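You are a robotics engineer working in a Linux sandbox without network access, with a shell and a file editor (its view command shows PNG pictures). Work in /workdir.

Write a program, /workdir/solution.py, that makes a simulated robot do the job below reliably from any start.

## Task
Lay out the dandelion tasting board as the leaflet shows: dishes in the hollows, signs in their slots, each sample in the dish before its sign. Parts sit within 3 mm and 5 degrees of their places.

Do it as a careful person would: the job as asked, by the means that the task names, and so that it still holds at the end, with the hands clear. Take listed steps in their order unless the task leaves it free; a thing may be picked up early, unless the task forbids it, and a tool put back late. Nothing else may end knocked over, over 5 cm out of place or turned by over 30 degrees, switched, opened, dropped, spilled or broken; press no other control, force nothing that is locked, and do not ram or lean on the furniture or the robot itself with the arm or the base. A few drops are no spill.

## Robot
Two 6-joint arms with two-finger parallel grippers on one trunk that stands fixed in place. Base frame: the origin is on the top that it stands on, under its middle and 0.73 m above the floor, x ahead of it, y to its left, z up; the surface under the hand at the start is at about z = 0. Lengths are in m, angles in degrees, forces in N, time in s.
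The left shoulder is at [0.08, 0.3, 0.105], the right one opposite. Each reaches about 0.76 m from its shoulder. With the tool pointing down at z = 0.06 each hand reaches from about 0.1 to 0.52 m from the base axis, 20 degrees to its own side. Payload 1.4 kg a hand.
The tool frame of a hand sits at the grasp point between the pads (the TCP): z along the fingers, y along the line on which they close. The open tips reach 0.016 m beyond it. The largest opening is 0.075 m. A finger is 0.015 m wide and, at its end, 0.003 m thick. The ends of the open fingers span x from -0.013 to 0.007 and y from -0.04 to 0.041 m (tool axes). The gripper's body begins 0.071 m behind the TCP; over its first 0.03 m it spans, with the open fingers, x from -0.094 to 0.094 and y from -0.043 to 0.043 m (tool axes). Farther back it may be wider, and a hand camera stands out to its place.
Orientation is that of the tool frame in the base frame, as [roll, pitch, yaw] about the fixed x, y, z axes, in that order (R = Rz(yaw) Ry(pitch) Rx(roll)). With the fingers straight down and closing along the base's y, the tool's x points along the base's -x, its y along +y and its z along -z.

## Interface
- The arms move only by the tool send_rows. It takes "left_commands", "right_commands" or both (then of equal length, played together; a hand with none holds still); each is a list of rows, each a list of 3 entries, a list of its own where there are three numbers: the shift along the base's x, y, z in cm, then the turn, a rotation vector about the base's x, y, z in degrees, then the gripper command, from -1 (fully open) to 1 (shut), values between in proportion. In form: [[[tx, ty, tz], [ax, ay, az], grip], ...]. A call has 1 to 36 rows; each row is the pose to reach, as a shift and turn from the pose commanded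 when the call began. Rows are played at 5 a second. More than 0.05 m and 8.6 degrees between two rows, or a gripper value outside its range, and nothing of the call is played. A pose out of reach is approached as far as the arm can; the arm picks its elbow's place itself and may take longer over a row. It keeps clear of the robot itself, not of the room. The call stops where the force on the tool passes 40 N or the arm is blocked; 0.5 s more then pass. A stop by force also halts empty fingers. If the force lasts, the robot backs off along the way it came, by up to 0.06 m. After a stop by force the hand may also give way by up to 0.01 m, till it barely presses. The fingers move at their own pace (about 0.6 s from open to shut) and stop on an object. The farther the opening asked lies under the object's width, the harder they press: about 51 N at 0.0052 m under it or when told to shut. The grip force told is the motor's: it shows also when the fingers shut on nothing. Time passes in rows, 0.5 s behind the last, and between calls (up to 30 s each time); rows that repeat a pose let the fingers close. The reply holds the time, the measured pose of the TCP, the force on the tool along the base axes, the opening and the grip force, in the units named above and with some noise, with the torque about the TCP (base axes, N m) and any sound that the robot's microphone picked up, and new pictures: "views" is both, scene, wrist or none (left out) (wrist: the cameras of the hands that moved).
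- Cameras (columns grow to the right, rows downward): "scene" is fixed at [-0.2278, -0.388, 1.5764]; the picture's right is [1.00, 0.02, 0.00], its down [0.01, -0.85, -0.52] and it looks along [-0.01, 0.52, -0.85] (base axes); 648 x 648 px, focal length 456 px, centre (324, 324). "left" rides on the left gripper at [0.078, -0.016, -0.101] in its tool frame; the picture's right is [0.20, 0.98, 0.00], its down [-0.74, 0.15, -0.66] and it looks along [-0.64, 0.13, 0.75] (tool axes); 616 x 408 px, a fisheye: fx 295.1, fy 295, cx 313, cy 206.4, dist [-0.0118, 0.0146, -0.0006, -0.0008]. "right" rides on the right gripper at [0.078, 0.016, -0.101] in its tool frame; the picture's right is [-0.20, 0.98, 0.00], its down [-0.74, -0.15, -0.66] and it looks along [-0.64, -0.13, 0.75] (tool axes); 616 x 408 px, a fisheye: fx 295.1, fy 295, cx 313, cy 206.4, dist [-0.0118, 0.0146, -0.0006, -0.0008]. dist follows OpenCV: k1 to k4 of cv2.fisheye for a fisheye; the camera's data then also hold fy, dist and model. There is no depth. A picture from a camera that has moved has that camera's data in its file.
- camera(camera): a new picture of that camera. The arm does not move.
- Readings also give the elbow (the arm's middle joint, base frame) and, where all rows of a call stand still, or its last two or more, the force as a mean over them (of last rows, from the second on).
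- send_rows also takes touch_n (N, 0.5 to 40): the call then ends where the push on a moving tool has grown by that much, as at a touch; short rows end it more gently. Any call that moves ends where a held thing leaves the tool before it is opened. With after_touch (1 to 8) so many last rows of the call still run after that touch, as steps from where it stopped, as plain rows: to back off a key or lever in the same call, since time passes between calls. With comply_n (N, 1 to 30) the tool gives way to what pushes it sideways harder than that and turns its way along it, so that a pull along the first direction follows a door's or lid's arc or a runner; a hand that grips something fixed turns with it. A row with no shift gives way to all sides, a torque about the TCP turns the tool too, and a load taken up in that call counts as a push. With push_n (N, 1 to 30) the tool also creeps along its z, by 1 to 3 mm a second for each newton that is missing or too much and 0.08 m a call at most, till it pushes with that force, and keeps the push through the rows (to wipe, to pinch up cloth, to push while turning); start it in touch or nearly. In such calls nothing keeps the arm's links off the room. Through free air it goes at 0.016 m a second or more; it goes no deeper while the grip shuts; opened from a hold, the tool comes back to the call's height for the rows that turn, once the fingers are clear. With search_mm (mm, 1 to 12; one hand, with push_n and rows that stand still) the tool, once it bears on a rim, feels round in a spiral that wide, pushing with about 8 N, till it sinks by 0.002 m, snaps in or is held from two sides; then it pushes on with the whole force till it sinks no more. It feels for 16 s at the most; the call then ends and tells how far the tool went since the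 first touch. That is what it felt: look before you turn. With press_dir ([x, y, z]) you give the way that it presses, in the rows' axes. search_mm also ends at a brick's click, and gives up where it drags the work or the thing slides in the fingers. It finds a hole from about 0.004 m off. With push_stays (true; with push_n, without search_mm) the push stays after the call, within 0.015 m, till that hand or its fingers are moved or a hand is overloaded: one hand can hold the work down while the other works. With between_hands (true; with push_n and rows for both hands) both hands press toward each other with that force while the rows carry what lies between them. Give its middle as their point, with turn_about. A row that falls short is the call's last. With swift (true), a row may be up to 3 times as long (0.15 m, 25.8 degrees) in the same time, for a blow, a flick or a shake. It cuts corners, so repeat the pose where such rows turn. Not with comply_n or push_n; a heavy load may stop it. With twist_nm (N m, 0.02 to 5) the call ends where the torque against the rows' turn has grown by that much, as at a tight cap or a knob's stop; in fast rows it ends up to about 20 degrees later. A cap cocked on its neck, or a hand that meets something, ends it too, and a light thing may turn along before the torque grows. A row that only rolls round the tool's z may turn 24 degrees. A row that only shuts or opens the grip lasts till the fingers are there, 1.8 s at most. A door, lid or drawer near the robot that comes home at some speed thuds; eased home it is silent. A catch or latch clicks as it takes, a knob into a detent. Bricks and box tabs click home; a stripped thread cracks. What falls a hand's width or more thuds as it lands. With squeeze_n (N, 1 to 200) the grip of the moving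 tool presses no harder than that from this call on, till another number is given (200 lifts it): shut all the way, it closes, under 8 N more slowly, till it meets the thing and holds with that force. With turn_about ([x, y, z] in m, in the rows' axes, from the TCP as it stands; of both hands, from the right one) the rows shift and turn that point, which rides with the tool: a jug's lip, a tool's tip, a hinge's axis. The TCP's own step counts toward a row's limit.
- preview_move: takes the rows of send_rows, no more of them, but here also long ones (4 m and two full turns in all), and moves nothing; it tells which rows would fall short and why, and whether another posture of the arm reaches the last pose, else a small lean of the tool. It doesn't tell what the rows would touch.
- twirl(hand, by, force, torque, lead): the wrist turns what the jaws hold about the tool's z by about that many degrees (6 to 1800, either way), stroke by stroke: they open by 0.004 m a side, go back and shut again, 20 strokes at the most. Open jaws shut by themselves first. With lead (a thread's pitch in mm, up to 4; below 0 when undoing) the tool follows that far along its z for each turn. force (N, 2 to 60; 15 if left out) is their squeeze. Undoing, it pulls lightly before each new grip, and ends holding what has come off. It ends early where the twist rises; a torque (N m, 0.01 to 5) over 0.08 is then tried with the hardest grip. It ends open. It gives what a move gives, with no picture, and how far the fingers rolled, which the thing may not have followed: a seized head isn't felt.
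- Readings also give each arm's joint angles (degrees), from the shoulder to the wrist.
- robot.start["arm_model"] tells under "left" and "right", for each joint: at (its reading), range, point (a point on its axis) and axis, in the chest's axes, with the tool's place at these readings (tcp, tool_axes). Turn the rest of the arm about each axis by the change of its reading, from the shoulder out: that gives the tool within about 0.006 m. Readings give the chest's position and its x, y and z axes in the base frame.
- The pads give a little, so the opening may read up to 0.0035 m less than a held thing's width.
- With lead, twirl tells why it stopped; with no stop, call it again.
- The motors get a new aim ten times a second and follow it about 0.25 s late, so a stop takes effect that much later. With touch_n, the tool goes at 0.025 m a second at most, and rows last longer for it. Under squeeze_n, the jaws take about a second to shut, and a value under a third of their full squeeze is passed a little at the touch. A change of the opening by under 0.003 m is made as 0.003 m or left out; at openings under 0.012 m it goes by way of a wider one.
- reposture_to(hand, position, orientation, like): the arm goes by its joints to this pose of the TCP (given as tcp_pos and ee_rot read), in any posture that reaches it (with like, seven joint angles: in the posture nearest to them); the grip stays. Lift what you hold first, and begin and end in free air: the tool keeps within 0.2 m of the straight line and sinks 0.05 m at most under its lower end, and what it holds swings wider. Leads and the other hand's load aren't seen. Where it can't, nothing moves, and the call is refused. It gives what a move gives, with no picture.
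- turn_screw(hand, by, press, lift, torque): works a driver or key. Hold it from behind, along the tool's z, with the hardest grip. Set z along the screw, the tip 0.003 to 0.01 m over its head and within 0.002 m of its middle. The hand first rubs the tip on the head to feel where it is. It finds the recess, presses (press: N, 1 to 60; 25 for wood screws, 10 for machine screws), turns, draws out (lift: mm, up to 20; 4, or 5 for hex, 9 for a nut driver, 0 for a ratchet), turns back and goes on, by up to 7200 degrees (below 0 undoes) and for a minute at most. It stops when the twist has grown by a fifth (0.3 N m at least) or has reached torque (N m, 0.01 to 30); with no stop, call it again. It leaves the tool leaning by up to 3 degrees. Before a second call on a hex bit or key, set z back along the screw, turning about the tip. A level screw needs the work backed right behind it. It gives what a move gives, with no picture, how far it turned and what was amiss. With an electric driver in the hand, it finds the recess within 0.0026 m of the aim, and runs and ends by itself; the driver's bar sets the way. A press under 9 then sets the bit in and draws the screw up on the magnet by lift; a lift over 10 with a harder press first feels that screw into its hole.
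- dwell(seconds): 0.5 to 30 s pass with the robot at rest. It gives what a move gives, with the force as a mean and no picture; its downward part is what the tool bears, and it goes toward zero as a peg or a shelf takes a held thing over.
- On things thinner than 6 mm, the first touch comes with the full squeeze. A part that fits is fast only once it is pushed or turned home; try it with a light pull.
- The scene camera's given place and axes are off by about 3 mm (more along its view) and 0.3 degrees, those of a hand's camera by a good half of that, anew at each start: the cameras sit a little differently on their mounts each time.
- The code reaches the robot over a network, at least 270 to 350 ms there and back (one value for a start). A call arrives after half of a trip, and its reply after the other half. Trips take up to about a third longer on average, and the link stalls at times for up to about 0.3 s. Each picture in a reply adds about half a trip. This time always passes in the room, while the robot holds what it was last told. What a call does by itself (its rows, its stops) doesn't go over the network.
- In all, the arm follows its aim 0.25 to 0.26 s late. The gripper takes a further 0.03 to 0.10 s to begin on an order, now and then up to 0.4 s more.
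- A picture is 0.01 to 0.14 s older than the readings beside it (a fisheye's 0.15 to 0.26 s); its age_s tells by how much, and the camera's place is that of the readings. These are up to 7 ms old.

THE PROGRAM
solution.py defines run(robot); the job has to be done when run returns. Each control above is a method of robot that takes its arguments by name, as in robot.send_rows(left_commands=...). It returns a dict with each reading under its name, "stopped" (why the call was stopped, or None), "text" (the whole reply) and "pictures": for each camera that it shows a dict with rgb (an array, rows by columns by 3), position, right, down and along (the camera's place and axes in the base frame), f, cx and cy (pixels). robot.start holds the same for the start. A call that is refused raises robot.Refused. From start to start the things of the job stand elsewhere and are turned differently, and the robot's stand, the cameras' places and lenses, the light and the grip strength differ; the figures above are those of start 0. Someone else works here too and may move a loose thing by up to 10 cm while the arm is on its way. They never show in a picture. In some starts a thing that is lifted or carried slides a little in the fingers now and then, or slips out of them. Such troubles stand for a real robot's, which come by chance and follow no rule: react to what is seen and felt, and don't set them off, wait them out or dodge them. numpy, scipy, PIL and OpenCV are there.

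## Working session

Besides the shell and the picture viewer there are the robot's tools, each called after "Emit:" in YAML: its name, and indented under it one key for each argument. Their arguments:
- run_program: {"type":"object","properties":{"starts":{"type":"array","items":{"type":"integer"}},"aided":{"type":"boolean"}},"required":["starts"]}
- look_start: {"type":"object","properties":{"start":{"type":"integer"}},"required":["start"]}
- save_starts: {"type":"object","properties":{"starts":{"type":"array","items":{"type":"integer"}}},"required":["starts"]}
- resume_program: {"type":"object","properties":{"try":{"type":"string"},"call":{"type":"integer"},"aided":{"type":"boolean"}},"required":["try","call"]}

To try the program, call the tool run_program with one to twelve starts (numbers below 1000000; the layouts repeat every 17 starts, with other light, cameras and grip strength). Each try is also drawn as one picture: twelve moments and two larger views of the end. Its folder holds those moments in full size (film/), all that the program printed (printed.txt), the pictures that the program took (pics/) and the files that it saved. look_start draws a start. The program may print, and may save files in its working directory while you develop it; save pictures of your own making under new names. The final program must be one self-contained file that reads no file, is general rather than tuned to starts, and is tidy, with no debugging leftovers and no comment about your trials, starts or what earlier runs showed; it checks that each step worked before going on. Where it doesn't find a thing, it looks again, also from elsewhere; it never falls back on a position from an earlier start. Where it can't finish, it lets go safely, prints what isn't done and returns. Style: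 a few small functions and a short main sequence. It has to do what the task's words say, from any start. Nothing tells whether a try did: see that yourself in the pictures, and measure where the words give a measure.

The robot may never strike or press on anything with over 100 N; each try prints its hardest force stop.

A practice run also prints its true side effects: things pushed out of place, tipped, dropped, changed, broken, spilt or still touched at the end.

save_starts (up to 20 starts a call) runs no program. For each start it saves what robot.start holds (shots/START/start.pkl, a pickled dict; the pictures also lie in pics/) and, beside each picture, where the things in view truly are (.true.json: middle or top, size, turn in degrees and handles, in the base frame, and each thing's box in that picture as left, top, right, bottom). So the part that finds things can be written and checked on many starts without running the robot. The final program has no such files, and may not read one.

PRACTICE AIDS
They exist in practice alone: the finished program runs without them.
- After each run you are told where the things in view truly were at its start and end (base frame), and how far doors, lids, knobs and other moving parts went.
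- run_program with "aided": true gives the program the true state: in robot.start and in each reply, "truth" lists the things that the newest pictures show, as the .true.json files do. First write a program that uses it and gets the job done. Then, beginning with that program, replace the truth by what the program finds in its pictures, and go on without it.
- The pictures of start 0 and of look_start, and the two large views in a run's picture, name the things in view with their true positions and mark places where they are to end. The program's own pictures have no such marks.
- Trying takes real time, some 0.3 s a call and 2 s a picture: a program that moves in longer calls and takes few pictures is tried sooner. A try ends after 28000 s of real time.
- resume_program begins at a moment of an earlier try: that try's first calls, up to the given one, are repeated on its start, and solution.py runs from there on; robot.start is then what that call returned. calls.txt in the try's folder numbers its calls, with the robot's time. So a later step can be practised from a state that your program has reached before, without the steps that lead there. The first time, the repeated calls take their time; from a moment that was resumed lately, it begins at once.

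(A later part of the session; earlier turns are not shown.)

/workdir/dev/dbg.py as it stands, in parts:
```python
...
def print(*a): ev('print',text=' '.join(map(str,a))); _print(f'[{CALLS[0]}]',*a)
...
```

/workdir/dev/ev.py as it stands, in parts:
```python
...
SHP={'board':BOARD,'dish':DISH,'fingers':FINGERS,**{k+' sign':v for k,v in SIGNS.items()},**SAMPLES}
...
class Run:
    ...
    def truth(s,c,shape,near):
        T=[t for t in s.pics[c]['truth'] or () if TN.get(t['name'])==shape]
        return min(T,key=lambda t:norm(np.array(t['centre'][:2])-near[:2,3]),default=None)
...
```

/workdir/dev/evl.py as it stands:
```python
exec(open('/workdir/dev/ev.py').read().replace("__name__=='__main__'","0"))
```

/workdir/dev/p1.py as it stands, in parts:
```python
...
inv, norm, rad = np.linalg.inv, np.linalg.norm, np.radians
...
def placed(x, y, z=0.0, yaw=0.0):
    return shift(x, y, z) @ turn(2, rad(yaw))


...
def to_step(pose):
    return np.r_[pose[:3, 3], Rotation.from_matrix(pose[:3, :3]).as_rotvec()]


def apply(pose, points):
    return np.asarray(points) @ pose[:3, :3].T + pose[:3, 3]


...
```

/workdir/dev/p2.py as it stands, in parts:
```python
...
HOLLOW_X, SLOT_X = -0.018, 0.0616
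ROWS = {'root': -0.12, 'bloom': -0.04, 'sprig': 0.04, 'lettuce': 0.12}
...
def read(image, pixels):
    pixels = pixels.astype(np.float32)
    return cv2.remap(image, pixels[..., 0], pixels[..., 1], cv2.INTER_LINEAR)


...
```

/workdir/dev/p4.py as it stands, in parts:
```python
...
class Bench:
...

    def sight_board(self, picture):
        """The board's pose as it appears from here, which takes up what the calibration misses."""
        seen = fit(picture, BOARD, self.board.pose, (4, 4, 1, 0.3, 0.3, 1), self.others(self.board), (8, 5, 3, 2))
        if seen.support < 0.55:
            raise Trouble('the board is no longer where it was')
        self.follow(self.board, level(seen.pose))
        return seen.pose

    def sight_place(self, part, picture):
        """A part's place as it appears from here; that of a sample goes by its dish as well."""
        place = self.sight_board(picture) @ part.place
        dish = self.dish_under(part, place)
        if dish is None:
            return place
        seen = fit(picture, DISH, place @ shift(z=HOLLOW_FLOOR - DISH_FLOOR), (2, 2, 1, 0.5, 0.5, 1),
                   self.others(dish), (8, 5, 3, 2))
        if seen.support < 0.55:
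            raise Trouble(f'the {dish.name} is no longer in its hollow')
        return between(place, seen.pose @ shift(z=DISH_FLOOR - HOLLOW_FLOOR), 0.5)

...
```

Emit:
run_program:
  starts: [8,2,4,5,6,7,9,10,11,13,14,16]
  aided: true

```text
start 8: the program ran to its end; ended at 2717 s after 813 calls; force stops 0; side effects: none; picture: runs/017_start8/film.png
truly, at the start (base frame, m): tasting board middle [0.344, 0.172, 0.013], turned -92.0 degrees; tasting dish middle [0.248, 0.399, 0.011], turned -86.0 degrees; lettuce sign middle [0.438, -0.113, 0.038], turned -95.0 degrees; lettuce heart middle [0.146, -0.123, 0.014], turned -42.0 degrees; tasting dish middle [0.195, 0.507, 0.011], turned -105.0 degrees; leaf sign middle [0.499, -0.058, 0.038], turned -95.0 degrees; dandelion leaf sprig middle [0.143, 0.216, 0.01], turned -88.0 degrees; tasting dish middle [0.37, 0.399, 0.011], turned -93.0 degrees; flower sign middle [0.494, -0.118, 0.038], turned -95.0 degrees; dandelion bloom middle [0.291, -0.069, 0.009], turned -93.0 degrees; tasting dish middle [0.349, 0.51, 0.011], turned -82.0 degrees; root sign middle [0.443, -0.054, 0.038], turned -95.0 degrees; root stick middle [0.2, 0.059, 0.01], turned 86.0 degrees; spindle cap middle [0.327, -0.285, 0.009], turned -90.0 degrees; mill hopper middle [0.402, -0.405, 0.023], turned -90.0 degrees; tasting leaflet middle [0.564, 0.215, 0.133], turned -86.0 degrees
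truly, at the end (base frame, m): tasting board middle [0.344, 0.172, 0.013], turned -92.0 degrees; tasting dish middle [0.321, 0.052, 0.031], turned -92.0 degrees; lettuce sign middle [0.412, 0.289, 0.042], turned -93.0 degrees; lettuce heart middle [0.146, -0.123, 0.014], turned -42.0 degrees; tasting dish middle [0.33, 0.293, 0.031], turned -93.0 degrees; dandelion leaf sprig middle [0.143, 0.216, 0.01], turned -88.0 degrees; tasting dish middle [0.327, 0.213, 0.031], turned -93.0 degrees; flower sign middle [0.404, 0.129, 0.042], turned -93.0 degrees; dandelion bloom middle [0.291, -0.069, 0.009], turned -93.0 degrees; tasting dish middle [0.325, 0.133, 0.031], turned -93.0 degrees; root sign middle [0.4, 0.049, 0.042], turned -93.0 degrees; root stick middle [0.201, 0.059, 0.01], turned 86.0 degrees; spindle cap middle [0.327, -0.285, 0.009], turned -90.0 degrees; mill hopper middle [0.402, -0.405, 0.023], turned -90.0 degrees; sign holder middle [0.44, -0.065, 0.01], turned -101.0 degrees; spacer collar middle [0.237, -0.285, 0.008], turned -90.0 degrees
[189] not done: dish for the sprig
[225] Trying again: the dish for the lettuce does not go in
[265] Trying again: the dish for the lettuce does not go in
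[314] Trying again: the dish for the lettuce does not go in
[356] Trying again: the dish for the lettuce does not go in
[432] Trying again: the dish for the lettuce does not go in
[435] not done: dish for the lettuce
[533] Trying again: the sprig is not between the fingers
[545] Trying again: the sprig is not between the fingers
[557] Trying again: the sprig is not between the fingers
[569] Trying again: the sprig is not between the fingers
[581] Trying again: the sprig is not between the fingers
[593] Trying again: the sprig is not between the fingers
[596] not done: sprig
[605] Trying again: the lettuce is not between the fingers
[617] Trying again: the lettuce is not between the fingers
[629] Trying again: the lettuce is not between the fingers
[641] Trying again: the lettuce is not between the fingers
[653] Trying again: the lettuce is not between the fingers
[665] Trying again: the lettuce is not between the fingers
[668] not done: lettuce
[677] Trying again: the root is not between the fingers
[689] Trying again: the root is not between the fingers
[701] Trying again: the root is not between the fingers
[713] Trying again: the root is not between the fingers
[725] Trying again: the root is not between the fingers
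[737] Trying again: the root is not between the fingers
[740] not done: root
[749] Trying again: the bloom is not between the fingers
[761] Trying again: the bloom is not between the fingers
[773] Trying again: the bloom is not between the fingers
[785] Trying again: the bloom is not between the fingers
[797] Trying again: the bloom is not between the fingers
[809] Trying again: the bloom is not between the fingers
[812] not done: bloom
dis(-0.8,-0.7,z20,0d,t0) dis(0.4,0.4,z20,-1d,t0) dis(-0.4,0.4,z20,-1d,t0) dis(-0.2,0.4,z20,-1d,t0) rooS(-1.3,-1.0,z10,-1d,t0) bloS(-0.1,-0.9,z10,-1d,t0) sprS(0.1,-0.8,z10,-1d,t0) letS(2.3,-0.7,z10,-1d,t3) let-- blo-- roo-- spr--
calls 812 pics 508 cpu 129

start 2: the program ran to its end; ended at 1922 s after 610 calls; force stops 0; side effects: none; picture: runs/017_start2/film.png
truly, at the start (base frame, m): tasting board middle [0.418, 0.208, 0.013], turned -91.0 degrees; tasting dish middle [0.191, 0.443, 0.011], turned -115.0 degrees; lettuce sign middle [0.439, -0.09, 0.038], turned -100.0 degrees; lettuce heart middle [0.168, 0.025, 0.014], turned 33.0 degrees; tasting dish middle [0.29, 0.556, 0.011], turned -80.0 degrees; leaf sign middle [0.505, -0.04, 0.038], turned -100.0 degrees; dandelion leaf sprig middle [0.266, 0.282, 0.01], turned -107.0 degrees; tasting dish middle [0.404, 0.436, 0.011], turned -97.0 degrees; flower sign middle [0.494, -0.099, 0.038], turned -100.0 degrees; dandelion bloom middle [0.274, 0.066, 0.009], turned -85.0 degrees; tasting dish middle [0.439, 0.551, 0.011], turned -124.0 degrees; root sign middle [0.45, -0.031, 0.038], turned -100.0 degrees; root stick middle [0.209, 0.155, 0.01], turned 69.0 degrees; mill hopper middle [0.452, -0.355, 0.023], turned -90.0 degrees; spindle cap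 middle [0.377, -0.235, 0.009], turned -90.0 degrees; grounds drawer middle [0.298, -0.346, 0.024], turned -86.0 degrees
truly, at the end (base frame, m): tasting board middle [0.418, 0.208, 0.013], turned -91.0 degrees; tasting dish middle [0.397, 0.088, 0.031], turned -91.0 degrees; lettuce sign middle [0.482, 0.326, 0.042], turned -92.0 degrees; lettuce heart middle [0.41, 0.329, 0.038], turned -3.0 degrees; tasting dish middle [0.399, 0.168, 0.031], turned -91.0 degrees; leaf sign middle [0.48, 0.246, 0.042], turned -92.0 degrees; dandelion leaf sprig middle [0.4, 0.247, 0.034], turned -3.0 degrees; tasting dish middle [0.4, 0.248, 0.031], turned -92.0 degrees; flower sign middle [0.478, 0.166, 0.042], turned -91.0 degrees; dandelion bloom middle [0.397, 0.17, 0.033], turned -109.0 degrees; tasting dish middle [0.403, 0.328, 0.031], turned 88.0 degrees; root sign middle [0.477, 0.087, 0.042], turned -91.0 degrees; root stick middle [0.396, 0.087, 0.034], turned 0.0 degrees; mill hopper middle [0.452, -0.355, 0.023], turned -90.0 degrees; spindle cap middle [0.377, -0.235, 0.009], turned -90.0 degrees; grounds drawer middle [0.298, -0.346, 0.024], turned -86.0 degrees
[60] Trying again: the dish for the sprig is no longer where it was
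[154] not done: dish for the sprig
[166] Trying again: stopped in row 19 (left hand): the held thing left the tool; the commanded pose is now the measured one
[271] not done: dish for the lettuce
[609] not done: bloom
dis(-0.9,-0.3,z20,0d,t0) dis(-0.3,-0.3,z20,0d,t0) dis(-0.7,-0.3,z20,-1d,t0) dis(0.9,-0.3,z20,-1d,t0) rooS(-0.5,0.0,z10,0d,t0) bloS(-0.9,-0.9,z10,0d,t0) sprS(-0.3,-0.9,z10,-1d,t0) letS(0.3,-0.9,z10,-1d,t0) roo(-1.9,-1.4,z24,1d,t0) blo(-2.3,1.6,z24,-108d,t0) spr(-0.7,-1.3,z24,-2d,t0) let(7.9,0.8,z24,-2d,t0)
calls 609 pics 365 cpu 104

start 4: the program ran to its end; ended at 1824 s after 560 calls; force stops 0; side effects: none; picture: runs/017_start4/film.png
truly, at the start (base frame, m): tasting board middle [0.393, 0.372, 0.013], turned -94.0 degrees; tasting dish middle [0.204, 0.564, 0.011], turned -103.0 degrees; lettuce sign middle [0.38, 0.026, 0.038], turned -98.0 degrees; lettuce heart middle [0.216, 0.078, 0.014], turned -4.0 degrees; tasting dish middle [0.279, 0.685, 0.011], turned -123.0 degrees; leaf sign middle [0.444, 0.078, 0.038], turned -98.0 degrees; dandelion leaf sprig middle [0.236, 0.464, 0.01], turned -77.0 degrees; tasting dish middle [0.454, 0.599, 0.011], turned -99.0 degrees; flower sign middle [0.436, 0.019, 0.038], turned -98.0 degrees; dandelion bloom middle [0.231, 0.164, 0.009], turned -114.0 degrees; tasting dish middle [0.429, 0.719, 0.011], turned -92.0 degrees; root sign middle [0.388, 0.086, 0.038], turned -98.0 degrees; root stick middle [0.225, 0.308, 0.01], turned 113.0 degrees; mill hopper middle [0.452, -0.205, 0.023], turned -90.0 degrees; grounds drawer middle [0.298, -0.196, 0.024], turned -86.0 degrees; tasting leaflet middle [0.613, 0.335, 0.133], turned -86.0 degrees
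truly, at the end (base frame, m): tasting board middle [0.393, 0.372, 0.013], turned -94.0 degrees; tasting dish middle [0.367, 0.253, 0.031], turned -94.0 degrees; lettuce sign middle [0.462, 0.488, 0.042], turned -94.0 degrees; lettuce heart middle [0.384, 0.492, 0.038], turned -3.0 degrees; tasting dish middle [0.373, 0.334, 0.031], turned -93.0 degrees; leaf sign middle [0.457, 0.409, 0.042], turned -93.0 degrees; dandelion leaf sprig middle [0.376, 0.414, 0.034], turned -4.0 degrees; tasting dish middle [0.378, 0.414, 0.031], turned -94.0 degrees; flower sign middle [0.452, 0.328, 0.042], turned -93.0 degrees; dandelion bloom middle [0.369, 0.335, 0.033], turned 26.0 degrees; tasting dish middle [0.382, 0.493, 0.031], turned -94.0 degrees; root sign middle [0.447, 0.248, 0.042], turned -94.0 degrees; root stick middle [0.367, 0.253, 0.034], turned -3.0 degrees; mill hopper middle [0.452, -0.205, 0.023], turned -90.0 degrees; grounds drawer middle [0.298, -0.196, 0.024], turned -86.0 degrees; burr spindle middle [0.447, -0.505, 0.073], turned -90.0 degrees
[136] not done: dish for the root
[386] Trying again: the lettuce has left the fingers
[559] not done: bloom
dis(0.4,-0.5,z20,0d,t0) dis(0.7,0.7,z20,1d,t0) dis(0.1,0.9,z20,0d,t0) dis(-1.4,-0.1,z20,0d,t0) rooS(0.9,0.1,z10,0d,t0) bloS(0.3,0.2,z10,1d,t0) sprS(-0.3,1.4,z10,1d,t0) letS(-0.9,0.5,z10,0d,t0) roo(0.4,-0.5,z24,1d,t0) blo(-3.4,1.4,z24,30d,t0) spr(-1.9,0.7,z24,0d,t0) let(0.7,-0.9,z24,1d,t0)
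calls 559 pics 331 cpu 101

start 5: the program ran to its end; ended at 1450 s after 433 calls; force stops 0; side effects: none; picture: runs/017_start5/film.png
truly, at the start (base frame, m): tasting board middle [0.357, 0.357, 0.013], turned -92.0 degrees; tasting dish middle [0.191, 0.602, 0.011], turned -96.0 degrees; lettuce sign middle [0.431, 0.065, 0.038], turned -112.0 degrees; lettuce heart middle [0.344, 0.046, 0.014], turned -1.0 degrees; tasting dish middle [0.202, 0.698, 0.011], turned -80.0 degrees; leaf sign middle [0.506, 0.099, 0.038], turned -112.0 degrees; dandelion leaf sprig middle [0.159, 0.417, 0.01], turned -117.0 degrees; tasting dish middle [0.393, 0.587, 0.011], turned -82.0 degrees; flower sign middle [0.483, 0.044, 0.038], turned -112.0 degrees; dandelion bloom middle [0.337, 0.11, 0.009], turned -88.0 degrees; tasting dish middle [0.405, 0.686, 0.011], turned -123.0 degrees; root sign middle [0.454, 0.121, 0.038], turned -112.0 degrees; root stick middle [0.226, 0.339, 0.01], turned 89.0 degrees; mill hopper middle [0.402, -0.205, 0.023], turned -90.0 degrees; tasting leaflet middle [0.577, 0.383, 0.133], turned -90.0 degrees; grounds drawer middle [0.248, -0.196, 0.024], turned -86.0 degrees
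truly, at the end (base frame, m): tasting board middle [0.357, 0.357, 0.013], turned -92.0 degrees; tasting dish middle [0.335, 0.238, 0.031], turned -92.0 degrees; lettuce sign middle [0.423, 0.476, 0.042], turned -92.0 degrees; lettuce heart middle [0.344, 0.476, 0.038], turned -2.0 degrees; tasting dish middle [0.337, 0.319, 0.031], turned -92.0 degrees; leaf sign middle [0.42, 0.396, 0.042], turned -93.0 degrees; dandelion leaf sprig middle [0.338, 0.398, 0.034], turned -2.0 degrees; tasting dish middle [0.341, 0.398, 0.031], turned -92.0 degrees; flower sign middle [0.418, 0.315, 0.042], turned -92.0 degrees; dandelion bloom middle [0.337, 0.319, 0.033], turned -151.0 degrees; tasting dish middle [0.343, 0.478, 0.031], turned -93.0 degrees; root sign middle [0.415, 0.236, 0.042], turned -92.0 degrees; root stick middle [0.335, 0.237, 0.034], turned -1.0 degrees; mill hopper middle [0.402, -0.205, 0.023], turned -90.0 degrees; grounds drawer middle [0.248, -0.196, 0.024], turned -86.0 degrees; burr spindle middle [0.397, -0.505, 0.073], turned -90.0 degrees
[23] Trying again: the dish for the root is no longer where it was
[30] Trying again: the dish for the root is no longer where it was
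[432] not done: bloom
dis(0.2,0.3,z20,0d,t0) dis(-0.7,1.3,z20,0d,t0) dis(0.6,0.4,z20,0d,t0) dis(-0.2,0.4,z20,-1d,t0) rooS(0.6,1.1,z10,0d,t0) bloS(0.8,0.2,z10,0d,t0) sprS(0.0,1.2,z10,-1d,t0) letS(0.2,1.2,z10,0d,t0) roo(0.2,-0.7,z24,1d,t0) blo(-0.7,1.3,z24,-149d,t0) spr(-2.4,0.3,z24,0d,t0) let(0.9,-1.5,z24,0d,t0)
calls 432 pics 251 cpu 93

start 6: the program ran to its end; ended at 1813 s after 561 calls; force stops 0; side effects: tb sample0 broken; picture: runs/017_start6/film.png
truly, at the start (base frame, m): tasting board middle [0.401, 0.326, 0.013], turned -95.0 degrees; tasting dish middle [0.225, 0.56, 0.011], turned -93.0 degrees; lettuce sign middle [0.404, 0.021, 0.038], turned -79.0 degrees; lettuce heart middle [0.157, 0.06, 0.014], turned -6.0 degrees; tasting dish middle [0.25, 0.653, 0.011], turned -73.0 degrees; leaf sign middle [0.447, 0.091, 0.038], turned -79.0 degrees; dandelion leaf sprig middle [0.23, 0.387, 0.01], turned -55.0 degrees; tasting dish middle [0.449, 0.551, 0.011], turned -88.0 degrees; flower sign middle [0.459, 0.032, 0.038], turned -79.0 degrees; dandelion bloom middle [0.254, 0.13, 0.009], turned -113.0 degrees; tasting dish middle [0.423, 0.647, 0.011], turned -102.0 degrees; root sign middle [0.392, 0.08, 0.038], turned -79.0 degrees; root stick middle [0.22, 0.244, 0.01], turned 101.0 degrees; mill hopper middle [0.452, -0.255, 0.023], turned -90.0 degrees; grounds drawer middle [0.298, -0.246, 0.024], turned -86.0 degrees; spindle cap middle [0.377, -0.135, 0.009], turned -90.0 degrees
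truly, at the end (base frame, m): tasting board middle [0.401, 0.326, 0.013], turned -95.0 degrees; tasting dish middle [0.373, 0.209, 0.031], turned -95.0 degrees; lettuce sign middle [0.473, 0.441, 0.042], turned -95.0 degrees; lettuce heart middle [0.394, 0.448, 0.038], turned -5.0 degrees; tasting dish middle [0.38, 0.289, 0.031], turned -95.0 degrees; leaf sign middle [0.467, 0.361, 0.042], turned -95.0 degrees; dandelion leaf sprig middle [0.385, 0.368, 0.034], turned -5.0 degrees; tasting dish middle [0.386, 0.369, 0.031], turned -95.0 degrees; flower sign middle [0.46, 0.282, 0.042], turned -95.0 degrees; dandelion bloom middle [0.381, 0.289, 0.033], turned 15.0 degrees; tasting dish middle [0.393, 0.447, 0.031], turned -95.0 degrees; root sign middle [0.453, 0.201, 0.042], turned -95.0 degrees; root stick middle [0.367, 0.197, 0.034], turned -2.0 degrees; mill hopper middle [0.452, -0.255, 0.023], turned -90.0 degrees; grounds drawer middle [0.298, -0.246, 0.024], turned -86.0 degrees; spindle cap middle [0.377, -0.135, 0.009], turned -90.0 degrees
[23] Trying again: the dish for the root is no longer where it was
[120] Trying again: stopped in row 3 (left hand): the held thing left the tool; the commanded pose is now the measured one
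[123] not done: dish for the root
[222] Trying again: stopped in row 1 (left hand): the held thing left the tool; the commanded pose is now the measured one
[352] Trying again: the lettuce cannot be put down as it is held
[371] Trying again: the lettuce cannot be put down as it is held
[390] Trying again: the lettuce cannot be put down as it is held
[403] Trying again: the lettuce is no longer where it was
[451] Trying again: the lettuce is not to be seen
[453] not done: lettuce
[483] Trying again: stopped in row 5 (left hand): the held thing left the tool; the commanded pose is now the measured one
[495] Trying again: the root is not between the fingers
[507] Trying again: the root is not between the fingers
[519] Trying again: the root is not between the fingers
[535] Trying again: the root has left the fingers
[538] not done: root
dis(0.3,1.0,z20,0d,t0) dis(0.3,1.3,z20,0d,t0) dis(-0.7,1.5,z20,0d,t0) dis(-0.5,-0.2,z20,0d,t0) rooS(1.1,0.0,z10,0d,t0) bloS(1.0,1.3,z10,0d,t0) sprS(1.1,0.6,z10,0d,t0) letS(0.1,0.8,z10,0d,t0) roo(-4.6,-11.5,z24,3d,t0) blo(1.3,1.4,z24,20d,t0) spr(-1.6,0.4,z24,0d,t0) let(0.4,0.9,z24,0d,t0)
calls 560 pics 325 cpu 105

start 7: the program ran to its end; ended at 1855 s after 577 calls; force stops 0; side effects: none; picture: runs/017_start7/film.png
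truly, at the start (base frame, m): tasting board middle [0.389, 0.331, 0.013], turned -89.0 degrees; tasting dish middle [0.218, 0.532, 0.011], turned -108.0 degrees; lettuce sign middle [0.432, 0.028, 0.038], turned -65.0 degrees; lettuce heart middle [0.206, 0.056, 0.014], turned -6.0 degrees; tasting dish middle [0.242, 0.661, 0.011], turned -84.0 degrees; leaf sign middle [0.458, 0.106, 0.038], turned -65.0 degrees; dandelion leaf sprig middle [0.212, 0.361, 0.01], turned -55.0 degrees; tasting dish middle [0.431, 0.546, 0.011], turned -93.0 degrees; flower sign middle [0.483, 0.051, 0.038], turned -65.0 degrees; dandelion bloom middle [0.293, 0.046, 0.009], turned -64.0 degrees; tasting dish middle [0.397, 0.671, 0.011], turned -88.0 degrees; root sign middle [0.407, 0.082, 0.038], turned -65.0 degrees; root stick middle [0.247, 0.18, 0.01], turned 101.0 degrees; mill hopper middle [0.452, -0.255, 0.023], turned -90.0 degrees; grounds drawer middle [0.298, -0.246, 0.024], turned -86.0 degrees; spindle cap middle [0.377, -0.135, 0.009], turned -90.0 degrees
truly, at the end (base frame, m): tasting board middle [0.389, 0.331, 0.013], turned -89.0 degrees; tasting dish middle [0.371, 0.21, 0.031], turned -89.0 degrees; lettuce sign middle [0.45, 0.452, 0.042], turned -90.0 degrees; tasting dish middle [0.372, 0.291, 0.031], turned -89.0 degrees; leaf sign middle [0.451, 0.372, 0.042], turned -90.0 degrees; dandelion leaf sprig middle [0.369, 0.371, 0.034], turned 0.0 degrees; tasting dish middle [0.37, 0.371, 0.031], turned -90.0 degrees; flower sign middle [0.451, 0.292, 0.042], turned -89.0 degrees; dandelion bloom middle [0.369, 0.295, 0.033], turned 66.0 degrees; tasting dish middle [0.37, 0.452, 0.031], turned -89.0 degrees; root sign middle [0.452, 0.212, 0.042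], turned -90.0 degrees; root stick middle [0.372, 0.21, 0.034], turned 1.0 degrees; mill hopper middle [0.452, -0.255, 0.023], turned -90.0 degrees; grounds drawer middle [0.298, -0.246, 0.024], turned -86.0 degrees; spindle cap middle [0.377, -0.135, 0.009], turned -90.0 degrees; spacer collar middle [0.287, -0.135, 0.008], turned -90.0 degrees
[284] Trying again: the sprig is not between the fingers
[340] Trying again: stopped in row 4 (left hand): the held thing left the tool; the commanded pose is now the measured one
[576] not done: bloom
dis(-2.1,-0.7,z20,0d,t0) dis(0.3,0.3,z20,0d,t0) dis(-0.3,0.3,z20,-1d,t0) dis(1.1,1.3,z20,0d,t0) rooS(-0.7,-0.1,z10,-1d,t0) bloS(-0.3,-0.1,z10,0d,t0) sprS(1.1,-0.1,z10,-1d,t0) letS(1.5,-0.1,z10,-1d,t0) roo(-1.1,-0.7,z24,0d,t0) blo(-2.6,4.4,z24,65d,t0) spr(-1.3,0.3,z24,-1d,t0) let(4.1,1.3,z24,0d,t0)
calls 576 pics 345 cpu 104

start 9: the program ran to its end; ended at 1695 s after 507 calls; force stops 0; side effects: none; picture: runs/017_start9/film.png
truly, at the start (base frame, m): tasting board middle [0.414, 0.307, 0.013], turned -94.0 degrees; tasting dish middle [0.259, 0.535, 0.011], turned -90.0 degrees; lettuce sign middle [0.463, -0.018, 0.038], turned -57.0 degrees; tasting dish middle [0.248, 0.643, 0.011], turned -124.0 degrees; leaf sign middle [0.478, 0.063, 0.038], turned -57.0 degrees; dandelion leaf sprig middle [0.243, 0.418, 0.01], turned -105.0 degrees; tasting dish middle [0.463, 0.531, 0.011], turned -84.0 degrees; flower sign middle [0.51, 0.013, 0.038], turned -57.0 degrees; dandelion bloom middle [0.357, 0.031, 0.009], turned -111.0 degrees; tasting dish middle [0.432, 0.63, 0.011], turned -94.0 degrees; root sign middle [0.43, 0.033, 0.038], turned -57.0 degrees; root stick middle [0.246, 0.293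, 0.01], turned 51.0 degrees; mill hopper middle [0.452, -0.255, 0.023], turned -90.0 degrees; grounds drawer middle [0.298, -0.246, 0.024], turned -86.0 degrees; spindle cap middle [0.377, -0.135, 0.009], turned -90.0 degrees; spacer collar middle [0.287, -0.135, 0.008], turned -90.0 degrees
truly, at the end (base frame, m): tasting board middle [0.414, 0.307, 0.013], turned -94.0 degrees; tasting dish middle [0.386, 0.189, 0.031], turned -94.0 degrees; lettuce sign middle [0.485, 0.421, 0.042], turned -94.0 degrees; lettuce heart middle [0.406, 0.428, 0.038], turned -4.0 degrees; tasting dish middle [0.393, 0.268, 0.031], turned 86.0 degrees; leaf sign middle [0.478, 0.342, 0.042], turned -95.0 degrees; dandelion leaf sprig middle [0.418, 0.346, 0.039], turned -178.0 degrees; tasting dish middle [0.398, 0.347, 0.031], turned -94.0 degrees; flower sign middle [0.473, 0.262, 0.042], turned -94.0 degrees; dandelion bloom middle [0.37, 0.262, 0.038], turned -43.0 degrees; tasting dish middle [0.405, 0.428, 0.031], turned -94.0 degrees; root sign middle [0.467, 0.182, 0.042], turned -94.0 degrees; root stick middle [0.387, 0.187, 0.034], turned -4.0 degrees; mill hopper middle [0.452, -0.255, 0.023], turned -90.0 degrees; grounds drawer middle [0.298, -0.246, 0.024], turned -86.0 degrees; spindle cap middle [0.377, -0.135, 0.009], turned -90.0 degrees
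[22] Trying again: the dish for the root is no longer where it was
[203] Trying again: stopped in row 8 (left hand): the held thing left the tool; the commanded pose is now the measured one
[222] Trying again: the sprig cannot be put down as it is held
[245] Trying again: the sprig has shifted in the fingers
[283] Trying again: stopped in row 5 (left hand): the held thing left the tool; the commanded pose is now the measured one
[295] Trying again: the sprig is not between the fingers
[298] not done: sprig
[311] Trying again: the lettuce cannot be put down as it is held
[331] Trying again: the lettuce cannot be put down as it is held
[503] Trying again: stopped in row 22 (left hand): the held thing left the tool; the commanded pose is now the measured one
[506] not done: bloom
dis(-1.7,0.3,z20,0d,t0) dis(-0.2,-0.4,z20,0d,t0) dis(-0.8,-1.2,z20,0d,t0) dis(0.6,0.1,z20,0d,t0) rooS(-0.0,-1.0,z10,0d,t0) bloS(0.4,-0.8,z10,0d,t0) sprS(-0.2,-0.6,z10,-1d,t0) letS(1.3,-1.3,z10,0d,t0) roo(-0.6,-1.6,z24,0d,t0) blo(-22.8,-8.0,z16,-39d,t42) spr(19.3,-0.8,z21,-174d,t169) let(1.6,0.1,z24,0d,t0)
calls 506 pics 281 cpu 102

start 10: the program ran to its end; ended at 1390 s after 445 calls; force stops 0; side effects: none; picture: runs/017_start10/film.png
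truly, at the start (base frame, m): tasting board middle [0.393, 0.368, 0.013], turned -94.0 degrees; tasting dish middle [0.294, 0.607, 0.011], turned -90.0 degrees; lettuce sign middle [0.399, 0.025, 0.038], turned -92.0 degrees; lettuce heart middle [0.184, 0.131, 0.014], turned -36.0 degrees; tasting dish middle [0.305, 0.687, 0.011], turned -105.0 degrees; leaf sign middle [0.457, 0.083, 0.038], turned -92.0 degrees; dandelion leaf sprig middle [0.231, 0.448, 0.01], turned -55.0 degrees; tasting dish middle [0.423, 0.593, 0.011], turned -87.0 degrees; flower sign middle [0.455, 0.023, 0.038], turned -92.0 degrees; dandelion bloom middle [0.311, 0.084, 0.009], turned -102.0 degrees; tasting dish middle [0.469, 0.712, 0.011], turned -70.0 degrees; root sign middle [0.401, 0.085, 0.038], turned -92.0 degrees; root stick middle [0.226, 0.324, 0.01], turned 90.0 degrees; mill hopper middle [0.452, -0.205, 0.023], turned -90.0 degrees; grounds drawer middle [0.298, -0.196, 0.024], turned -86.0 degrees; burr spindle middle [0.447, -0.505, 0.073], turned -90.0 degrees
truly, at the end (base frame, m): tasting board middle [0.393, 0.368, 0.013], turned -94.0 degrees; tasting dish middle [0.366, 0.25, 0.031], turned -94.0 degrees; lettuce sign middle [0.464, 0.483, 0.042], turned -95.0 degrees; lettuce heart middle [0.384, 0.489, 0.038], turned -4.0 degrees; tasting dish middle [0.378, 0.41, 0.031], turned -95.0 degrees; leaf sign middle [0.458, 0.404, 0.042], turned -95.0 degrees; dandelion leaf sprig middle [0.377, 0.411, 0.034], turned -5.0 degrees; tasting dish middle [0.372, 0.33, 0.031], turned -94.0 degrees; flower sign middle [0.452, 0.324, 0.042], turned -95.0 degrees; dandelion bloom middle [0.374, 0.331, 0.033], turned -113.0 degrees; tasting dish middle [0.384,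 0.489, 0.031], turned -95.0 degrees; root sign middle [0.445, 0.244, 0.042], turned -94.0 degrees; root stick middle [0.367, 0.249, 0.034], turned -4.0 degrees; mill hopper middle [0.452, -0.205, 0.023], turned -90.0 degrees; grounds drawer middle [0.298, -0.196, 0.024], turned -86.0 degrees; burr spindle middle [0.447, -0.505, 0.073], turned -90.0 degrees
[216] Trying again: the sprig is not between the fingers
[444] not done: bloom
dis(-0.7,0.4,z20,0d,t0) dis(-0.3,0.6,z20,0d,t0) dis(0.1,0.9,z20,-1d,t0) dis(0.6,0.1,z20,-1d,t0) rooS(-1.1,-0.1,z10,0d,t3) bloS(0.3,0.2,z10,-1d,t0) sprS(0.7,0.4,z10,-1d,t0) letS(1.2,-0.3,z10,-1d,t0) roo(0.4,-0.5,z24,0d,t0) blo(1.6,1.8,z24,-109d,t0) spr(-1.0,1.8,z24,-1d,t0) let(0.6,0.1,z24,0d,t0)
calls 444 pics 250 cpu 91

start 11: the program ran to its end; ended at 1408 s after 416 calls; force stops 0; side effects: none; picture: runs/017_start11/film.png
truly, at the start (base frame, m): tasting board middle [0.399, 0.362, 0.013], turned -92.0 degrees; tasting dish middle [0.306, 0.596, 0.011], turned -82.0 degrees; lettuce sign middle [0.431, 0.032, 0.038], turned -65.0 degrees; lettuce heart middle [0.236, 0.042, 0.014], turned -12.0 degrees; tasting dish middle [0.303, 0.708, 0.011], turned -128.0 degrees; leaf sign middle [0.457, 0.11, 0.038], turned -65.0 degrees; dandelion leaf sprig middle [0.237, 0.459, 0.01], turned -120.0 degrees; tasting dish middle [0.433, 0.59, 0.011], turned -92.0 degrees; flower sign middle [0.482, 0.056, 0.038], turned -65.0 degrees; dandelion bloom middle [0.183, 0.162, 0.009], turned -73.0 degrees; tasting dish middle [0.551, 0.674, 0.011], turned -86.0 degrees; root sign middle [0.406, 0.087, 0.038], turned -65.0 degrees; root stick middle [0.248, 0.248, 0.01], turned 88.0 degrees; mill hopper middle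 [0.452, -0.205, 0.023], turned -90.0 degrees; grounds drawer middle [0.298, -0.196, 0.024], turned -86.0 degrees; burr spindle middle [0.447, -0.505, 0.073], turned -90.0 degrees
truly, at the end (base frame, m): tasting board middle [0.399, 0.362, 0.013], turned -92.0 degrees; tasting dish middle [0.376, 0.243, 0.031], turned -92.0 degrees; lettuce heart middle [0.387, 0.483, 0.038], turned -3.0 degrees; tasting dish middle [0.38, 0.323, 0.031], turned -92.0 degrees; leaf sign middle [0.462, 0.4, 0.042], turned -93.0 degrees; dandelion leaf sprig middle [0.381, 0.404, 0.034], turned -3.0 degrees; tasting dish middle [0.383, 0.404, 0.031], turned -92.0 degrees; flower sign middle [0.459, 0.32, 0.042], turned -93.0 degrees; dandelion bloom middle [0.378, 0.325, 0.033], turned 61.0 degrees; tasting dish middle [0.386, 0.483, 0.031], turned -93.0 degrees; root sign middle [0.455, 0.24, 0.042], turned -92.0 degrees; root stick middle [0.377, 0.242, 0.034], turned -2.0 degrees; mill hopper middle [0.452, -0.205, 0.023], turned -90.0 degrees; grounds drawer middle [0.298, -0.196, 0.024], turned -86.0 degrees; burr spindle middle [0.447, -0.505, 0.073], turned -90.0 degrees; spindle holder middle [0.447, -0.505, 0.01], turned -90.0 degrees
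[415] not done: bloom
dis(-0.8,0.3,z20,0d,t0) dis(0.4,0.4,z20,0d,t0) dis(0.5,1.4,z20,0d,t0) dis(0.8,0.5,z20,-1d,t0) rooS(-1.4,0.0,z10,0d,t3) bloS(-0.2,0.1,z10,-1d,t0) sprS(0.0,0.2,z10,-1d,t0) letS(0.3,-0.8,z10,0d,t0) roo(0.2,-0.7,z24,0d,t0) blo(-1.7,2.3,z24,63d,t0) spr(-1.5,1.3,z24,-1d,t0) let(1.8,0.5,z24,-1d,t0)
calls 415 pics 241 cpu 92

start 13: the program ran to its end; ended at 353 s after 94 calls; force stops 0; side effects: none; picture: runs/017_start13/film.png
truly, at the start (base frame, m): tasting board middle [0.426, 0.321, 0.013], turned -90.0 degrees; tasting dish middle [0.197, 0.527, 0.011], turned -116.0 degrees; lettuce sign middle [0.384, 0.041, 0.038], turned -102.0 degrees; lettuce heart middle [0.237, 0.032, 0.014], turned -8.0 degrees; tasting dish middle [0.266, 0.626, 0.011], turned -84.0 degrees; leaf sign middle [0.452, 0.088, 0.038], turned -102.0 degrees; dandelion leaf sprig middle [0.303, 0.455, 0.01], turned -93.0 degrees; tasting dish middle [0.431, 0.551, 0.011], turned -78.0 degrees; flower sign middle [0.439, 0.029, 0.038], turned -102.0 degrees; dandelion bloom middle [0.227, 0.197, 0.009], turned -99.0 degrees; tasting dish middle [0.521, 0.633, 0.011], turned -86.0 degrees; root sign middle [0.397, 0.1, 0.038], turned -102.0 degrees; root stick middle [0.288, 0.221, 0.01], turned 73.0 degrees; mill hopper middle [0.452, -0.255, 0.023], turned -90.0 degrees; grounds drawer middle [0.298, -0.246, 0.024], turned -86.0 degrees; spindle cap middle [0.377, -0.135, 0.009], turned -90.0 degrees
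truly, at the end (base frame, m): tasting board middle [0.426, 0.321, 0.013], turned -90.0 degrees; tasting dish middle [0.407, 0.281, 0.031], turned -90.0 degrees; lettuce heart middle [0.237, 0.032, 0.014], turned -8.0 degrees; tasting dish middle [0.407, 0.201, 0.031], turned -90.0 degrees; leaf sign middle [0.452, 0.088, 0.038], turned -102.0 degrees; dandelion leaf sprig middle [0.303, 0.455, 0.01], turned -93.0 degrees; tasting dish middle [0.407, 0.361, 0.031], turned -90.0 degrees; flower sign middle [0.439, 0.029, 0.038], turned -102.0 degrees; dandelion bloom middle [0.227, 0.197, 0.009], turned -99.0 degrees; tasting dish middle [0.427, 0.625, 0.011], turned -86.0 degrees; root stick middle [0.288, 0.221, 0.01], turned 73.0 degrees; mill hopper middle [0.452, -0.255, 0.023], turned -90.0 degrees; grounds drawer middle [0.298, -0.246, 0.024], turned -86.0 degrees; spindle cap middle [0.377, -0.135, 0.009], turned -90.0 degrees; spacer collar middle [0.287, -0.135, 0.008], turned -90.0 degrees; burr spindle middle [0.447, -0.555, 0.073], turned -90.0 degrees
[92] Trying again: the dish for the lettuce is no longer where it was
^^
  File "solution.py", line 1155, in recover
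    return let_go(bench)
  File "solution.py", line 1089, in let_go
    rise(arm, 0.065)
    ~~~~^^^^^^^^^^^^
  File "solution.py", line 1035, in rise
    arm.play(arm.line_to(shift(z=CLEAR) @ start, 0.012))
    ~~~~~~~~^^^^^^^^^^^^^^^^^^^^^^^^^^^^^^^^^^^^^^^^^^^^
  File "solution.py", line 192, in play
    self.reply = self.robot.send_rows(left_commands=self.rows(orders), views=shown, squeeze_n=self.squeeze)
                 ~~~~~~~~~~~~~~~~~~~~^^^^^^^^^^^^^^^^^^^^^^^^^^^^^^^^^^^^^^^^^^^^^^^^^^^^^^^^^^^^^^^^^^^^^^
  File "solution.py", line 1193, in call
    r=getattr(s.r,n)(**k); CALLS[0]+=1
    return self._answer()
           ~~~~~~~~~~~~^^
Refused: row 3 steps farther than a row can; nothing moved

dis(-1.0,0.0,z20,0d,t0) dis(-1.0,0.0,z20,0d,t0) dis(-1.0,-0.0,z20,0d,t0) dis-- bloS-- letS-- sprS-- rooS-- let-- blo-- roo-- spr--
calls 92 pics 65 cpu 58

start 14: the program ran to its end; ended at 540 s after 165 calls; force stops 0; side effects: none; picture: runs/017_start14/film.png
truly, at the start (base frame, m): tasting board middle [0.388, 0.361, 0.013], turned -89.0 degrees; tasting dish middle [0.226, 0.596, 0.011], turned -69.0 degrees; lettuce sign middle [0.393, 0.033, 0.038], turned -85.0 degrees; tasting dish middle [0.302, 0.704, 0.011], turned -100.0 degrees; leaf sign middle [0.444, 0.097, 0.038], turned -85.0 degrees; dandelion leaf sprig middle [0.239, 0.464, 0.01], turned -85.0 degrees; tasting dish middle [0.506, 0.612, 0.011], turned -91.0 degrees; flower sign middle [0.449, 0.037, 0.038], turned -85.0 degrees; dandelion bloom middle [0.296, 0.109, 0.009], turned -129.0 degrees; tasting dish middle [0.375, 0.618, 0.011], turned -98.0 degrees; root sign middle [0.389, 0.092, 0.038], turned -85.0 degrees; root stick middle [0.226, 0.344, 0.01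], turned 114.0 degrees; mill hopper middle [0.452, -0.205, 0.023], turned -90.0 degrees; grounds drawer middle [0.298, -0.196, 0.024], turned -86.0 degrees; burr spindle middle [0.447, -0.505, 0.073], turned -90.0 degrees; tasting leaflet middle [0.631, 0.294, 0.133], turned -89.0 degrees
truly, at the end (base frame, m): tasting board middle [0.388, 0.361, 0.013], turned -89.0 degrees; tasting dish middle [0.371, 0.241, 0.031], turned -89.0 degrees; tasting dish middle [0.369, 0.402, 0.031], turned 90.0 degrees; dandelion leaf sprig middle [0.239, 0.464, 0.01], turned -85.0 degrees; tasting dish middle [0.556, 0.544, 0.011], turned -89.0 degrees; flower sign middle [0.449, 0.037, 0.038], turned -85.0 degrees; tasting dish middle [0.369, 0.322, 0.031], turned -89.0 degrees; root stick middle [0.226, 0.344, 0.01], turned 114.0 degrees; mill hopper middle [0.452, -0.205, 0.023], turned -90.0 degrees; grounds drawer middle [0.298, -0.196, 0.024], turned -86.0 degrees; burr spindle middle [0.447, -0.505, 0.073], turned -90.0 degrees; spindle holder middle [0.447, -0.505, 0.01], turned -90.0 degrees; spindle cap middle [0.377, -0.085, 0.009], turned -90.0 degrees; spacer collar middle [0.287, -0.085, 0.008], turned -90.0 degrees; ring burr middle [0.267, -0.505, 0.011], turned -80.0 degrees; tasting leaflet middle [0.631, 0.294, 0.133], turned -89.0 degrees
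[156] Trying again: the dish for the lettuce is no longer where it was
getframe(1).f_code.co_name,sag=s.sag); return out
  File "solution.py", line 226, in settle
    self.play(path + [path[-1] + SHAKE * k / 10 * (-1)**k for k in range(10, -1, -1)] + path[-1:], view=True)
    ~~~~~~~~~^^^^^^^^^^^^^^^^^^^^^^^^^^^^^^^^^^^^^^^^^^^^^^^^^^^^^^^^^^^^^^^^^^^^^^^^^^^^^^^^^^^^^^^^^^^^^^^^
  File "solution.py", line 192, in play
    self.reply = self.robot.send_rows(left_commands=self.rows(orders), views=shown, squeeze_n=self.squeeze)
                 ~~~~~~~~~~~~~~~~~~~~^^^^^^^^^^^^^^^^^^^^^^^^^^^^^^^^^^^^^^^^^^^^^^^^^^^^^^^^^^^^^^^^^^^^^^
  File "solution.py", line 1193, in call
    r=getattr(s.r,n)(**k); CALLS[0]+=1
    return self._answer()
           ~~~~~~~~~~~~^^
Refused: row 1 steps farther than a row can; nothing moved

dis(-1.1,0.3,z20,0d,t0) dis(-1.7,1.3,z20,0d,t0) dis(-0.3,1.3,z20,-1d,t0) dis-- letS-- bloS-- rooS-- sprS-- let-- blo-- roo-- spr--
calls 163 pics 99 cpu 61

start 16: the program ran to its end; ended at 2092 s after 664 calls; force stops 0; side effects: none; picture: runs/017_start16/film.png
truly, at the start (base frame, m): tasting board middle [0.403, 0.32, 0.013], turned -93.0 degrees; tasting dish middle [0.283, 0.552, 0.011], turned -83.0 degrees; lettuce sign middle [0.389, 0.045, 0.038], turned -90.0 degrees; tasting dish middle [0.276, 0.664, 0.011], turned -94.0 degrees; leaf sign middle [0.445, 0.105, 0.038], turned -90.0 degrees; dandelion leaf sprig middle [0.24, 0.412, 0.01], turned -79.0 degrees; tasting dish middle [0.485, 0.545, 0.011], turned -85.0 degrees; flower sign middle [0.445, 0.045, 0.038], turned -90.0 degrees; dandelion bloom middle [0.315, 0.09, 0.009], turned -106.0 degrees; tasting dish middle [0.468, 0.663, 0.011], turned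 -95.0 degrees; root sign middle [0.389, 0.105, 0.038], turned -90.0 degrees; root stick middle [0.238, 0.285, 0.01], turned 72.0 degrees; mill hopper middle [0.452, -0.255, 0.023], turned -90.0 degrees; grounds drawer middle [0.298, -0.246, 0.024], turned -86.0 degrees; spindle cap middle [0.377, -0.135, 0.009], turned -90.0 degrees; tasting leaflet middle [0.626, 0.272, 0.133], turned -89.0 degrees
truly, at the end (base frame, m): tasting board middle [0.403, 0.32, 0.013], turned -93.0 degrees; tasting dish middle [0.379, 0.2, 0.031], turned -93.0 degrees; lettuce sign middle [0.47, 0.437, 0.042], turned -94.0 degrees; tasting dish middle [0.382, 0.281, 0.031], turned -93.0 degrees; leaf sign middle [0.466, 0.356, 0.042], turned -93.0 degrees; dandelion leaf sprig middle [0.384, 0.365, 0.034], turned 3.0 degrees; tasting dish middle [0.386, 0.36, 0.031], turned -93.0 degrees; flower sign middle [0.463, 0.277, 0.042], turned -92.0 degrees; dandelion bloom middle [0.38, 0.284, 0.033], turned -161.0 degrees; tasting dish middle [0.39, 0.44, 0.031], turned -93.0 degrees; root sign middle [0.46, 0.197, 0.042], turned -92.0 degrees; root stick middle [0.378, 0.199, 0.034], turned -2.0 degrees; mill hopper middle [0.452, -0.255, 0.023], turned -90.0 degrees; grounds drawer middle [0.298, -0.246, 0.024], turned -86.0 degrees; spindle cap middle [0.377, -0.135, 0.009], turned -90.0 degrees; sign holder middle [0.417, 0.075, 0.01], turned -90.0 degrees
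[248] not done: dish for the lettuce
[371] Trying again: the sprig has left the fingers
[387] Trying again: the sprig has left the fingers
[399] Trying again: the sprig is not between the fingers
[415] Trying again: the dish for the sprig is no longer in its hollow
[434] Trying again: stopped in row 5 (left hand): the held thing left the tool; the commanded pose is now the measured one
[437] not done: sprig
[438] Trying again: no grasp takes the lettuce to its place
[441] Trying again: no grasp takes the lettuce to its place
[444] Trying again: no grasp takes the lettuce to its place
[447] Trying again: no grasp takes the lettuce to its place
[450] Trying again: no grasp takes the lettuce to its place
[453] Trying again: no grasp takes the lettuce to its place
[455] not done: lettuce
[663] not done: bloom
dis(0.3,-1.1,z20,0d,t0) dis(-0.9,-0.0,z20,0d,t0) dis(-1.1,-0.9,z20,0d,t0) dis(-1.3,-0.8,z20,0d,t0) rooS(1.8,0.2,z10,1d,t0) bloS(0.6,0.2,z10,1d,t0) sprS(-0.6,-0.8,z10,0d,t0) letS(-0.8,0.3,z10,-1d,t0) let-- roo(-0.6,-2.1,z24,1d,t0) blo(-3.1,2.8,z24,-158d,t0) spr(-3.3,3.9,z24,6d,t0)
calls 663 pics 381 cpu 106
```

```bash
cd /workdir/dev; cat > t25.py <<'E'
exec(open('/workdir/dev/evl.py').read())
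def trel(R,c,shape,near):
    T=R.pics[c]['truth']; b=[t for t in T if t['name']=='tasting board']; t=R.truth(c,shape,near)
    if not b or not t: return None
    B=placed(*b[0]['centre'][:2],0,b[0]['yaw']+90); return apply(inv(B),t['centre'])*1000,t
def checks(R):
    by={}
    for e in R.ev:
        if e['kind']=='fit': by.setdefault(e['call'],[]).append(e)
    for c,F in by.items():
        w=[f['who'] for f in F]
        if 'refit' in w and 'sight_board' in w:
            k=w.index('sight_board'); b=F[k]; C=[f for f in F[:k] if f['who']=='refit']
            if C: yield c,(C[0] if C[0]['support']>.8 else max(C,key=lambda f:f['support'])),b,(F[k+1] if len(F)>k+1 and F[k+1]['who']=='sight_place' else None),len(C)
if __name__=='__main__':
  for n in sys.argv[2:]:
    R=Run(n)
    for c,f,b,d,nc in checks(R):
        if sys.argv[1] not in f['shape']: continue
        p=apply(inv(b['pose'])@f['pose'],(0,0,SHP[f['shape']].high[2]/2))*1000; t=trel(R,c,f['shape'],f['pose'])
        y=min(ROWS.values(),key=lambda y:abs(y*1000-p[1]))*1000; o=np.array([SLOT_X*1000 if 'sign' in f['shape'] else -18,y,0])
        print(n[4:],c,f['shape'],'s%.2f n%d c%d'%(f['support'],f['count'],nc),'est',(p-o).round(1),np.degrees(to_step(inv(b['pose'])@f['pose'])[3:]).round(1),'true',t and ((t[0]-o).round(1),t[1].get('tilt')),'board s%.2f'%b['support'])
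E
python3 t25.py dish 017_start4 017_start16 | cut -c1-170 | head -32; python3 t25.py bloom 017_start4 017_start11 | grep -v sign| cut -c1-170; python3 t25.py lettuce 017_start2 017_start7 | grep -v sign| cut -c1-170
```

```text
start4 35 dish s1.00 n168 c1 est [-0.6 -0.3 33.8] [-0.5  1.8 -0.3] true (array([ 1.4, -0.5, 31. ]), 0) board s0.97
start4 54 dish s1.00 n169 c1 est [-1.1 -0.1 34.3] [-0.2  1.9 -0.3] true (array([ 1.3,  0.5, 31. ]), 0) board s0.97
start4 75 dish s1.00 n169 c1 est [-1.3  0.5 34.1] [-0.4  1.9 -0.4] true (array([ 0.3,  0.5, 31. ]), 0) board s0.96
start4 98 dish s0.93 n173 c1 est [-1.1  0.6 34. ] [-0.4  1.8 -0.2] true (array([ 0.3,  0.5, 31. ]), 0) board s0.95
start4 121 dish s1.00 n168 c1 est [-1.3  0.7 34.2] [-0.3  1.8  0.1] true (array([ 0.3,  0.5, 31. ]), 0) board s0.96
start4 156 dish s1.00 n167 c1 est [-0.4  0.7 33. ] [-1.6  1.2 -0. ] true (array([ 0.7,  0.7, 31. ]), 0) board s0.85
start4 174 dish s1.00 n173 c1 est [-0.3 -0.2 33.7] [-1.7  1.6  0.4] true (array([ 0.1,  0.9, 31. ]), 0) board s0.92
start4 203 dish s1.00 n180 c1 est [-2.6 -0.8 33.8] [-1.1  1.5  0.2] true (array([-0.9,  0.8, 31. ]), 0) board s0.86
start4 222 dish s1.00 n176 c1 est [-0.2 -0.3 33.4] [-1.4  1.6  0.1] true (array([ 0.1,  0.9, 31. ]), 0) board s0.91
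start4 263 dish s1.00 n172 c1 est [-0.8 -0.7 33.4] [-1.8  1.5 -0.3] true (array([-1.5,  0.9, 31. ]), 0) board s0.96
start16 40 dish s1.00 n168 c1 est [-0.7  1.  33.9] [0.1 1.8 0.1] true (array([ 1.3, -0. , 31. ]), 0) board s1.00
start16 58 dish s1.00 n168 c1 est [-1.3  0.9 33.6] [ 0.3  2.  -0.2] true (array([ 0.3, -0.1, 31. ]), 0) board s0.99
start16 75 dish s1.00 n168 c1 est [-0.9  0.9 33.5] [ 0.1  2.  -0.1] true (array([ 1.3, -0. , 31. ]), 0) board s0.99
start16 91 dish s1.00 n168 c1 est [-1.   0.2 33.5] [ 0.2  1.7 -0.3] true (array([ 0.3, -1.1, 31. ]), 0) board s0.99
start16 111 dish s1.00 n168 c1 est [-2.2  0.4 33.3] [-0.5  1.6 -0.4] true (array([-0.9, -0. , 31. ]), 0) board s0.91
start16 131 dish s1.00 n166 c1 est [-0.6  0.9 32.4] [-1.8  1.3 -0. ] true (array([-1.1,  0.1, 31. ]), 0) board s0.92
start16 151 dish s1.00 n170 c1 est [-2.8 -1.5 34.8] [-1.9  1.8  1.5] true (array([-2.3, -0.9, 31. ]), 0) board s0.97
start16 168 dish s1.00 n168 c1 est [-1.5 -1.  33.8] [-1.4  1.4 -0.1] true (array([-1.3,  0.2, 31. ]), 0) board s0.95
start16 185 dish s1.00 n170 c1 est [-1.5 -1.  33.9] [-1.9  1.5 -0.1] true (array([-1.3, -0.8, 31. ]), 0) board s0.95
start16 204 dish s1.00 n170 c1 est [-2.5 -1.3 34.5] [-1.6  1.4  0.3] true (array([-1.3,  0.2, 31. ]), 0) board s0.98
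start16 221 dish s1.00 n174 c1 est [-1.4 -1.5 34.3] [-1.6  1.6 -0. ] true (array([-1.3, -0.8, 31. ]), 0) board s0.96
start4 470 bloom s0.97 n62 c1 est [-6.1  1.2 34.4] [-0.6  0.6 88.4] true (array([-0.4,  1.6, 33. ]), 0) board s0.79
start4 488 bloom s0.95 n59 c1 est [-8.3  0.7 35.1] [-0.3  0.3 90.4] true (array([-2.4,  1.5, 33. ]), 0) board s0.81
start4 505 bloom s0.98 n62 c1 est [-8.6  1.8 35.1] [-1.   1.2 90.3] true (array([-2.4,  2.5, 33. ]), 0) board s0.82
start4 525 bloom s1.00 n64 c1 est [-5.7  1.5 35. ] [-0.8  0.8 91.6] true (array([-0.4,  2.6, 33. ]), 0) board s0.79
start4 543 bloom s1.00 n63 c1 est [-7.7  1.1 34.8] [-1.2  1.  92. ] true (array([-2.4,  1.5, 33. ]), 0) board s0.78
start11 324 bloom s0.98 n58 c1 est [-8.  -1.5 35. ] [-0.1  0.1 90.9] true (array([-2.6, -0.7, 33. ]), 0) board s0.87
start11 342 bloom s0.93 n55 c1 est [-6.  3. 35.] [-0.4  0.1 91.3] true (array([-0.7,  2.3, 33. ]), 0) board s0.88
start11 361 bloom s1.00 n62 c1 est [-6.4  2.1 34.9] [-0.4  0.3 90.4] true (array([-1.7,  2.3, 33. ]), 0) board s0.86
start11 380 bloom s0.98 n62 c1 est [-5.3  1.7 34.7] [-0.9  0.8 90.2] true (array([ 0.3,  2.4, 33. ]), 0) board s0.86
start11 399 bloom s0.95 n58 c1 est [-5.8  0.8 33.8] [-0.4  0.5 90.1] true (array([-0.7,  2.3, 33. ]), 0) board s0.87
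start2 403 lettuce s0.95 n100 c1 est [-9.2 -1.  46. ] [ 0.1  0.8 -1.3] true (array([-0.1, -0.3, 38. ]), 0) board s0.83
start2 422 lettuce s0.95 n109 c1 est [-6.7 -1.2 44.7] [0.3 0.6 0.4] true (array([ 0.9, -0.3, 38. ]), 0) board s0.85
start2 445 lettuce s0.80 n82 c1 est [-12.8  -1.1  44.9] [-0.2  0.8  1.2] true (array([-3.1, -0.3, 38. ]), 0) board s0.78
start2 465 lettuce s0.88 n95 c1 est [ 1.2  0.1 44.8] [ 0.2  2.8 -1. ] true (array([ 7.9,  0.8, 38. ]), 0) board s0.86
start7 309 lettuce s1.00 n99 c1 est [-5.7 -1.  43.1] [-0.4  0.3 -0. ] true (array([ 0.1,  0.3, 38. ]), 0) board s0.92
start7 332 lettuce s0.86 n75 c1 est [-15.9  -6.2  48.1] [-0.5  0.8  1.7] true (array([-6. , -2.6, 38. ]), 0) board s0.94
start7 350 lettuce s1.00 n97 c3 est [-11.1  -1.4  40.4] [ 0.1 -0.1  0.2] true (array([-4.9,  0.4, 38. ]), 0) board s0.90
start7 368 lettuce s0.90 n102 c1 est [-1.9  0.1 42.3] [-0.6 -2.3 -0.6] true (array([ 4.1,  1.3, 38. ]), 0) board s0.94
```

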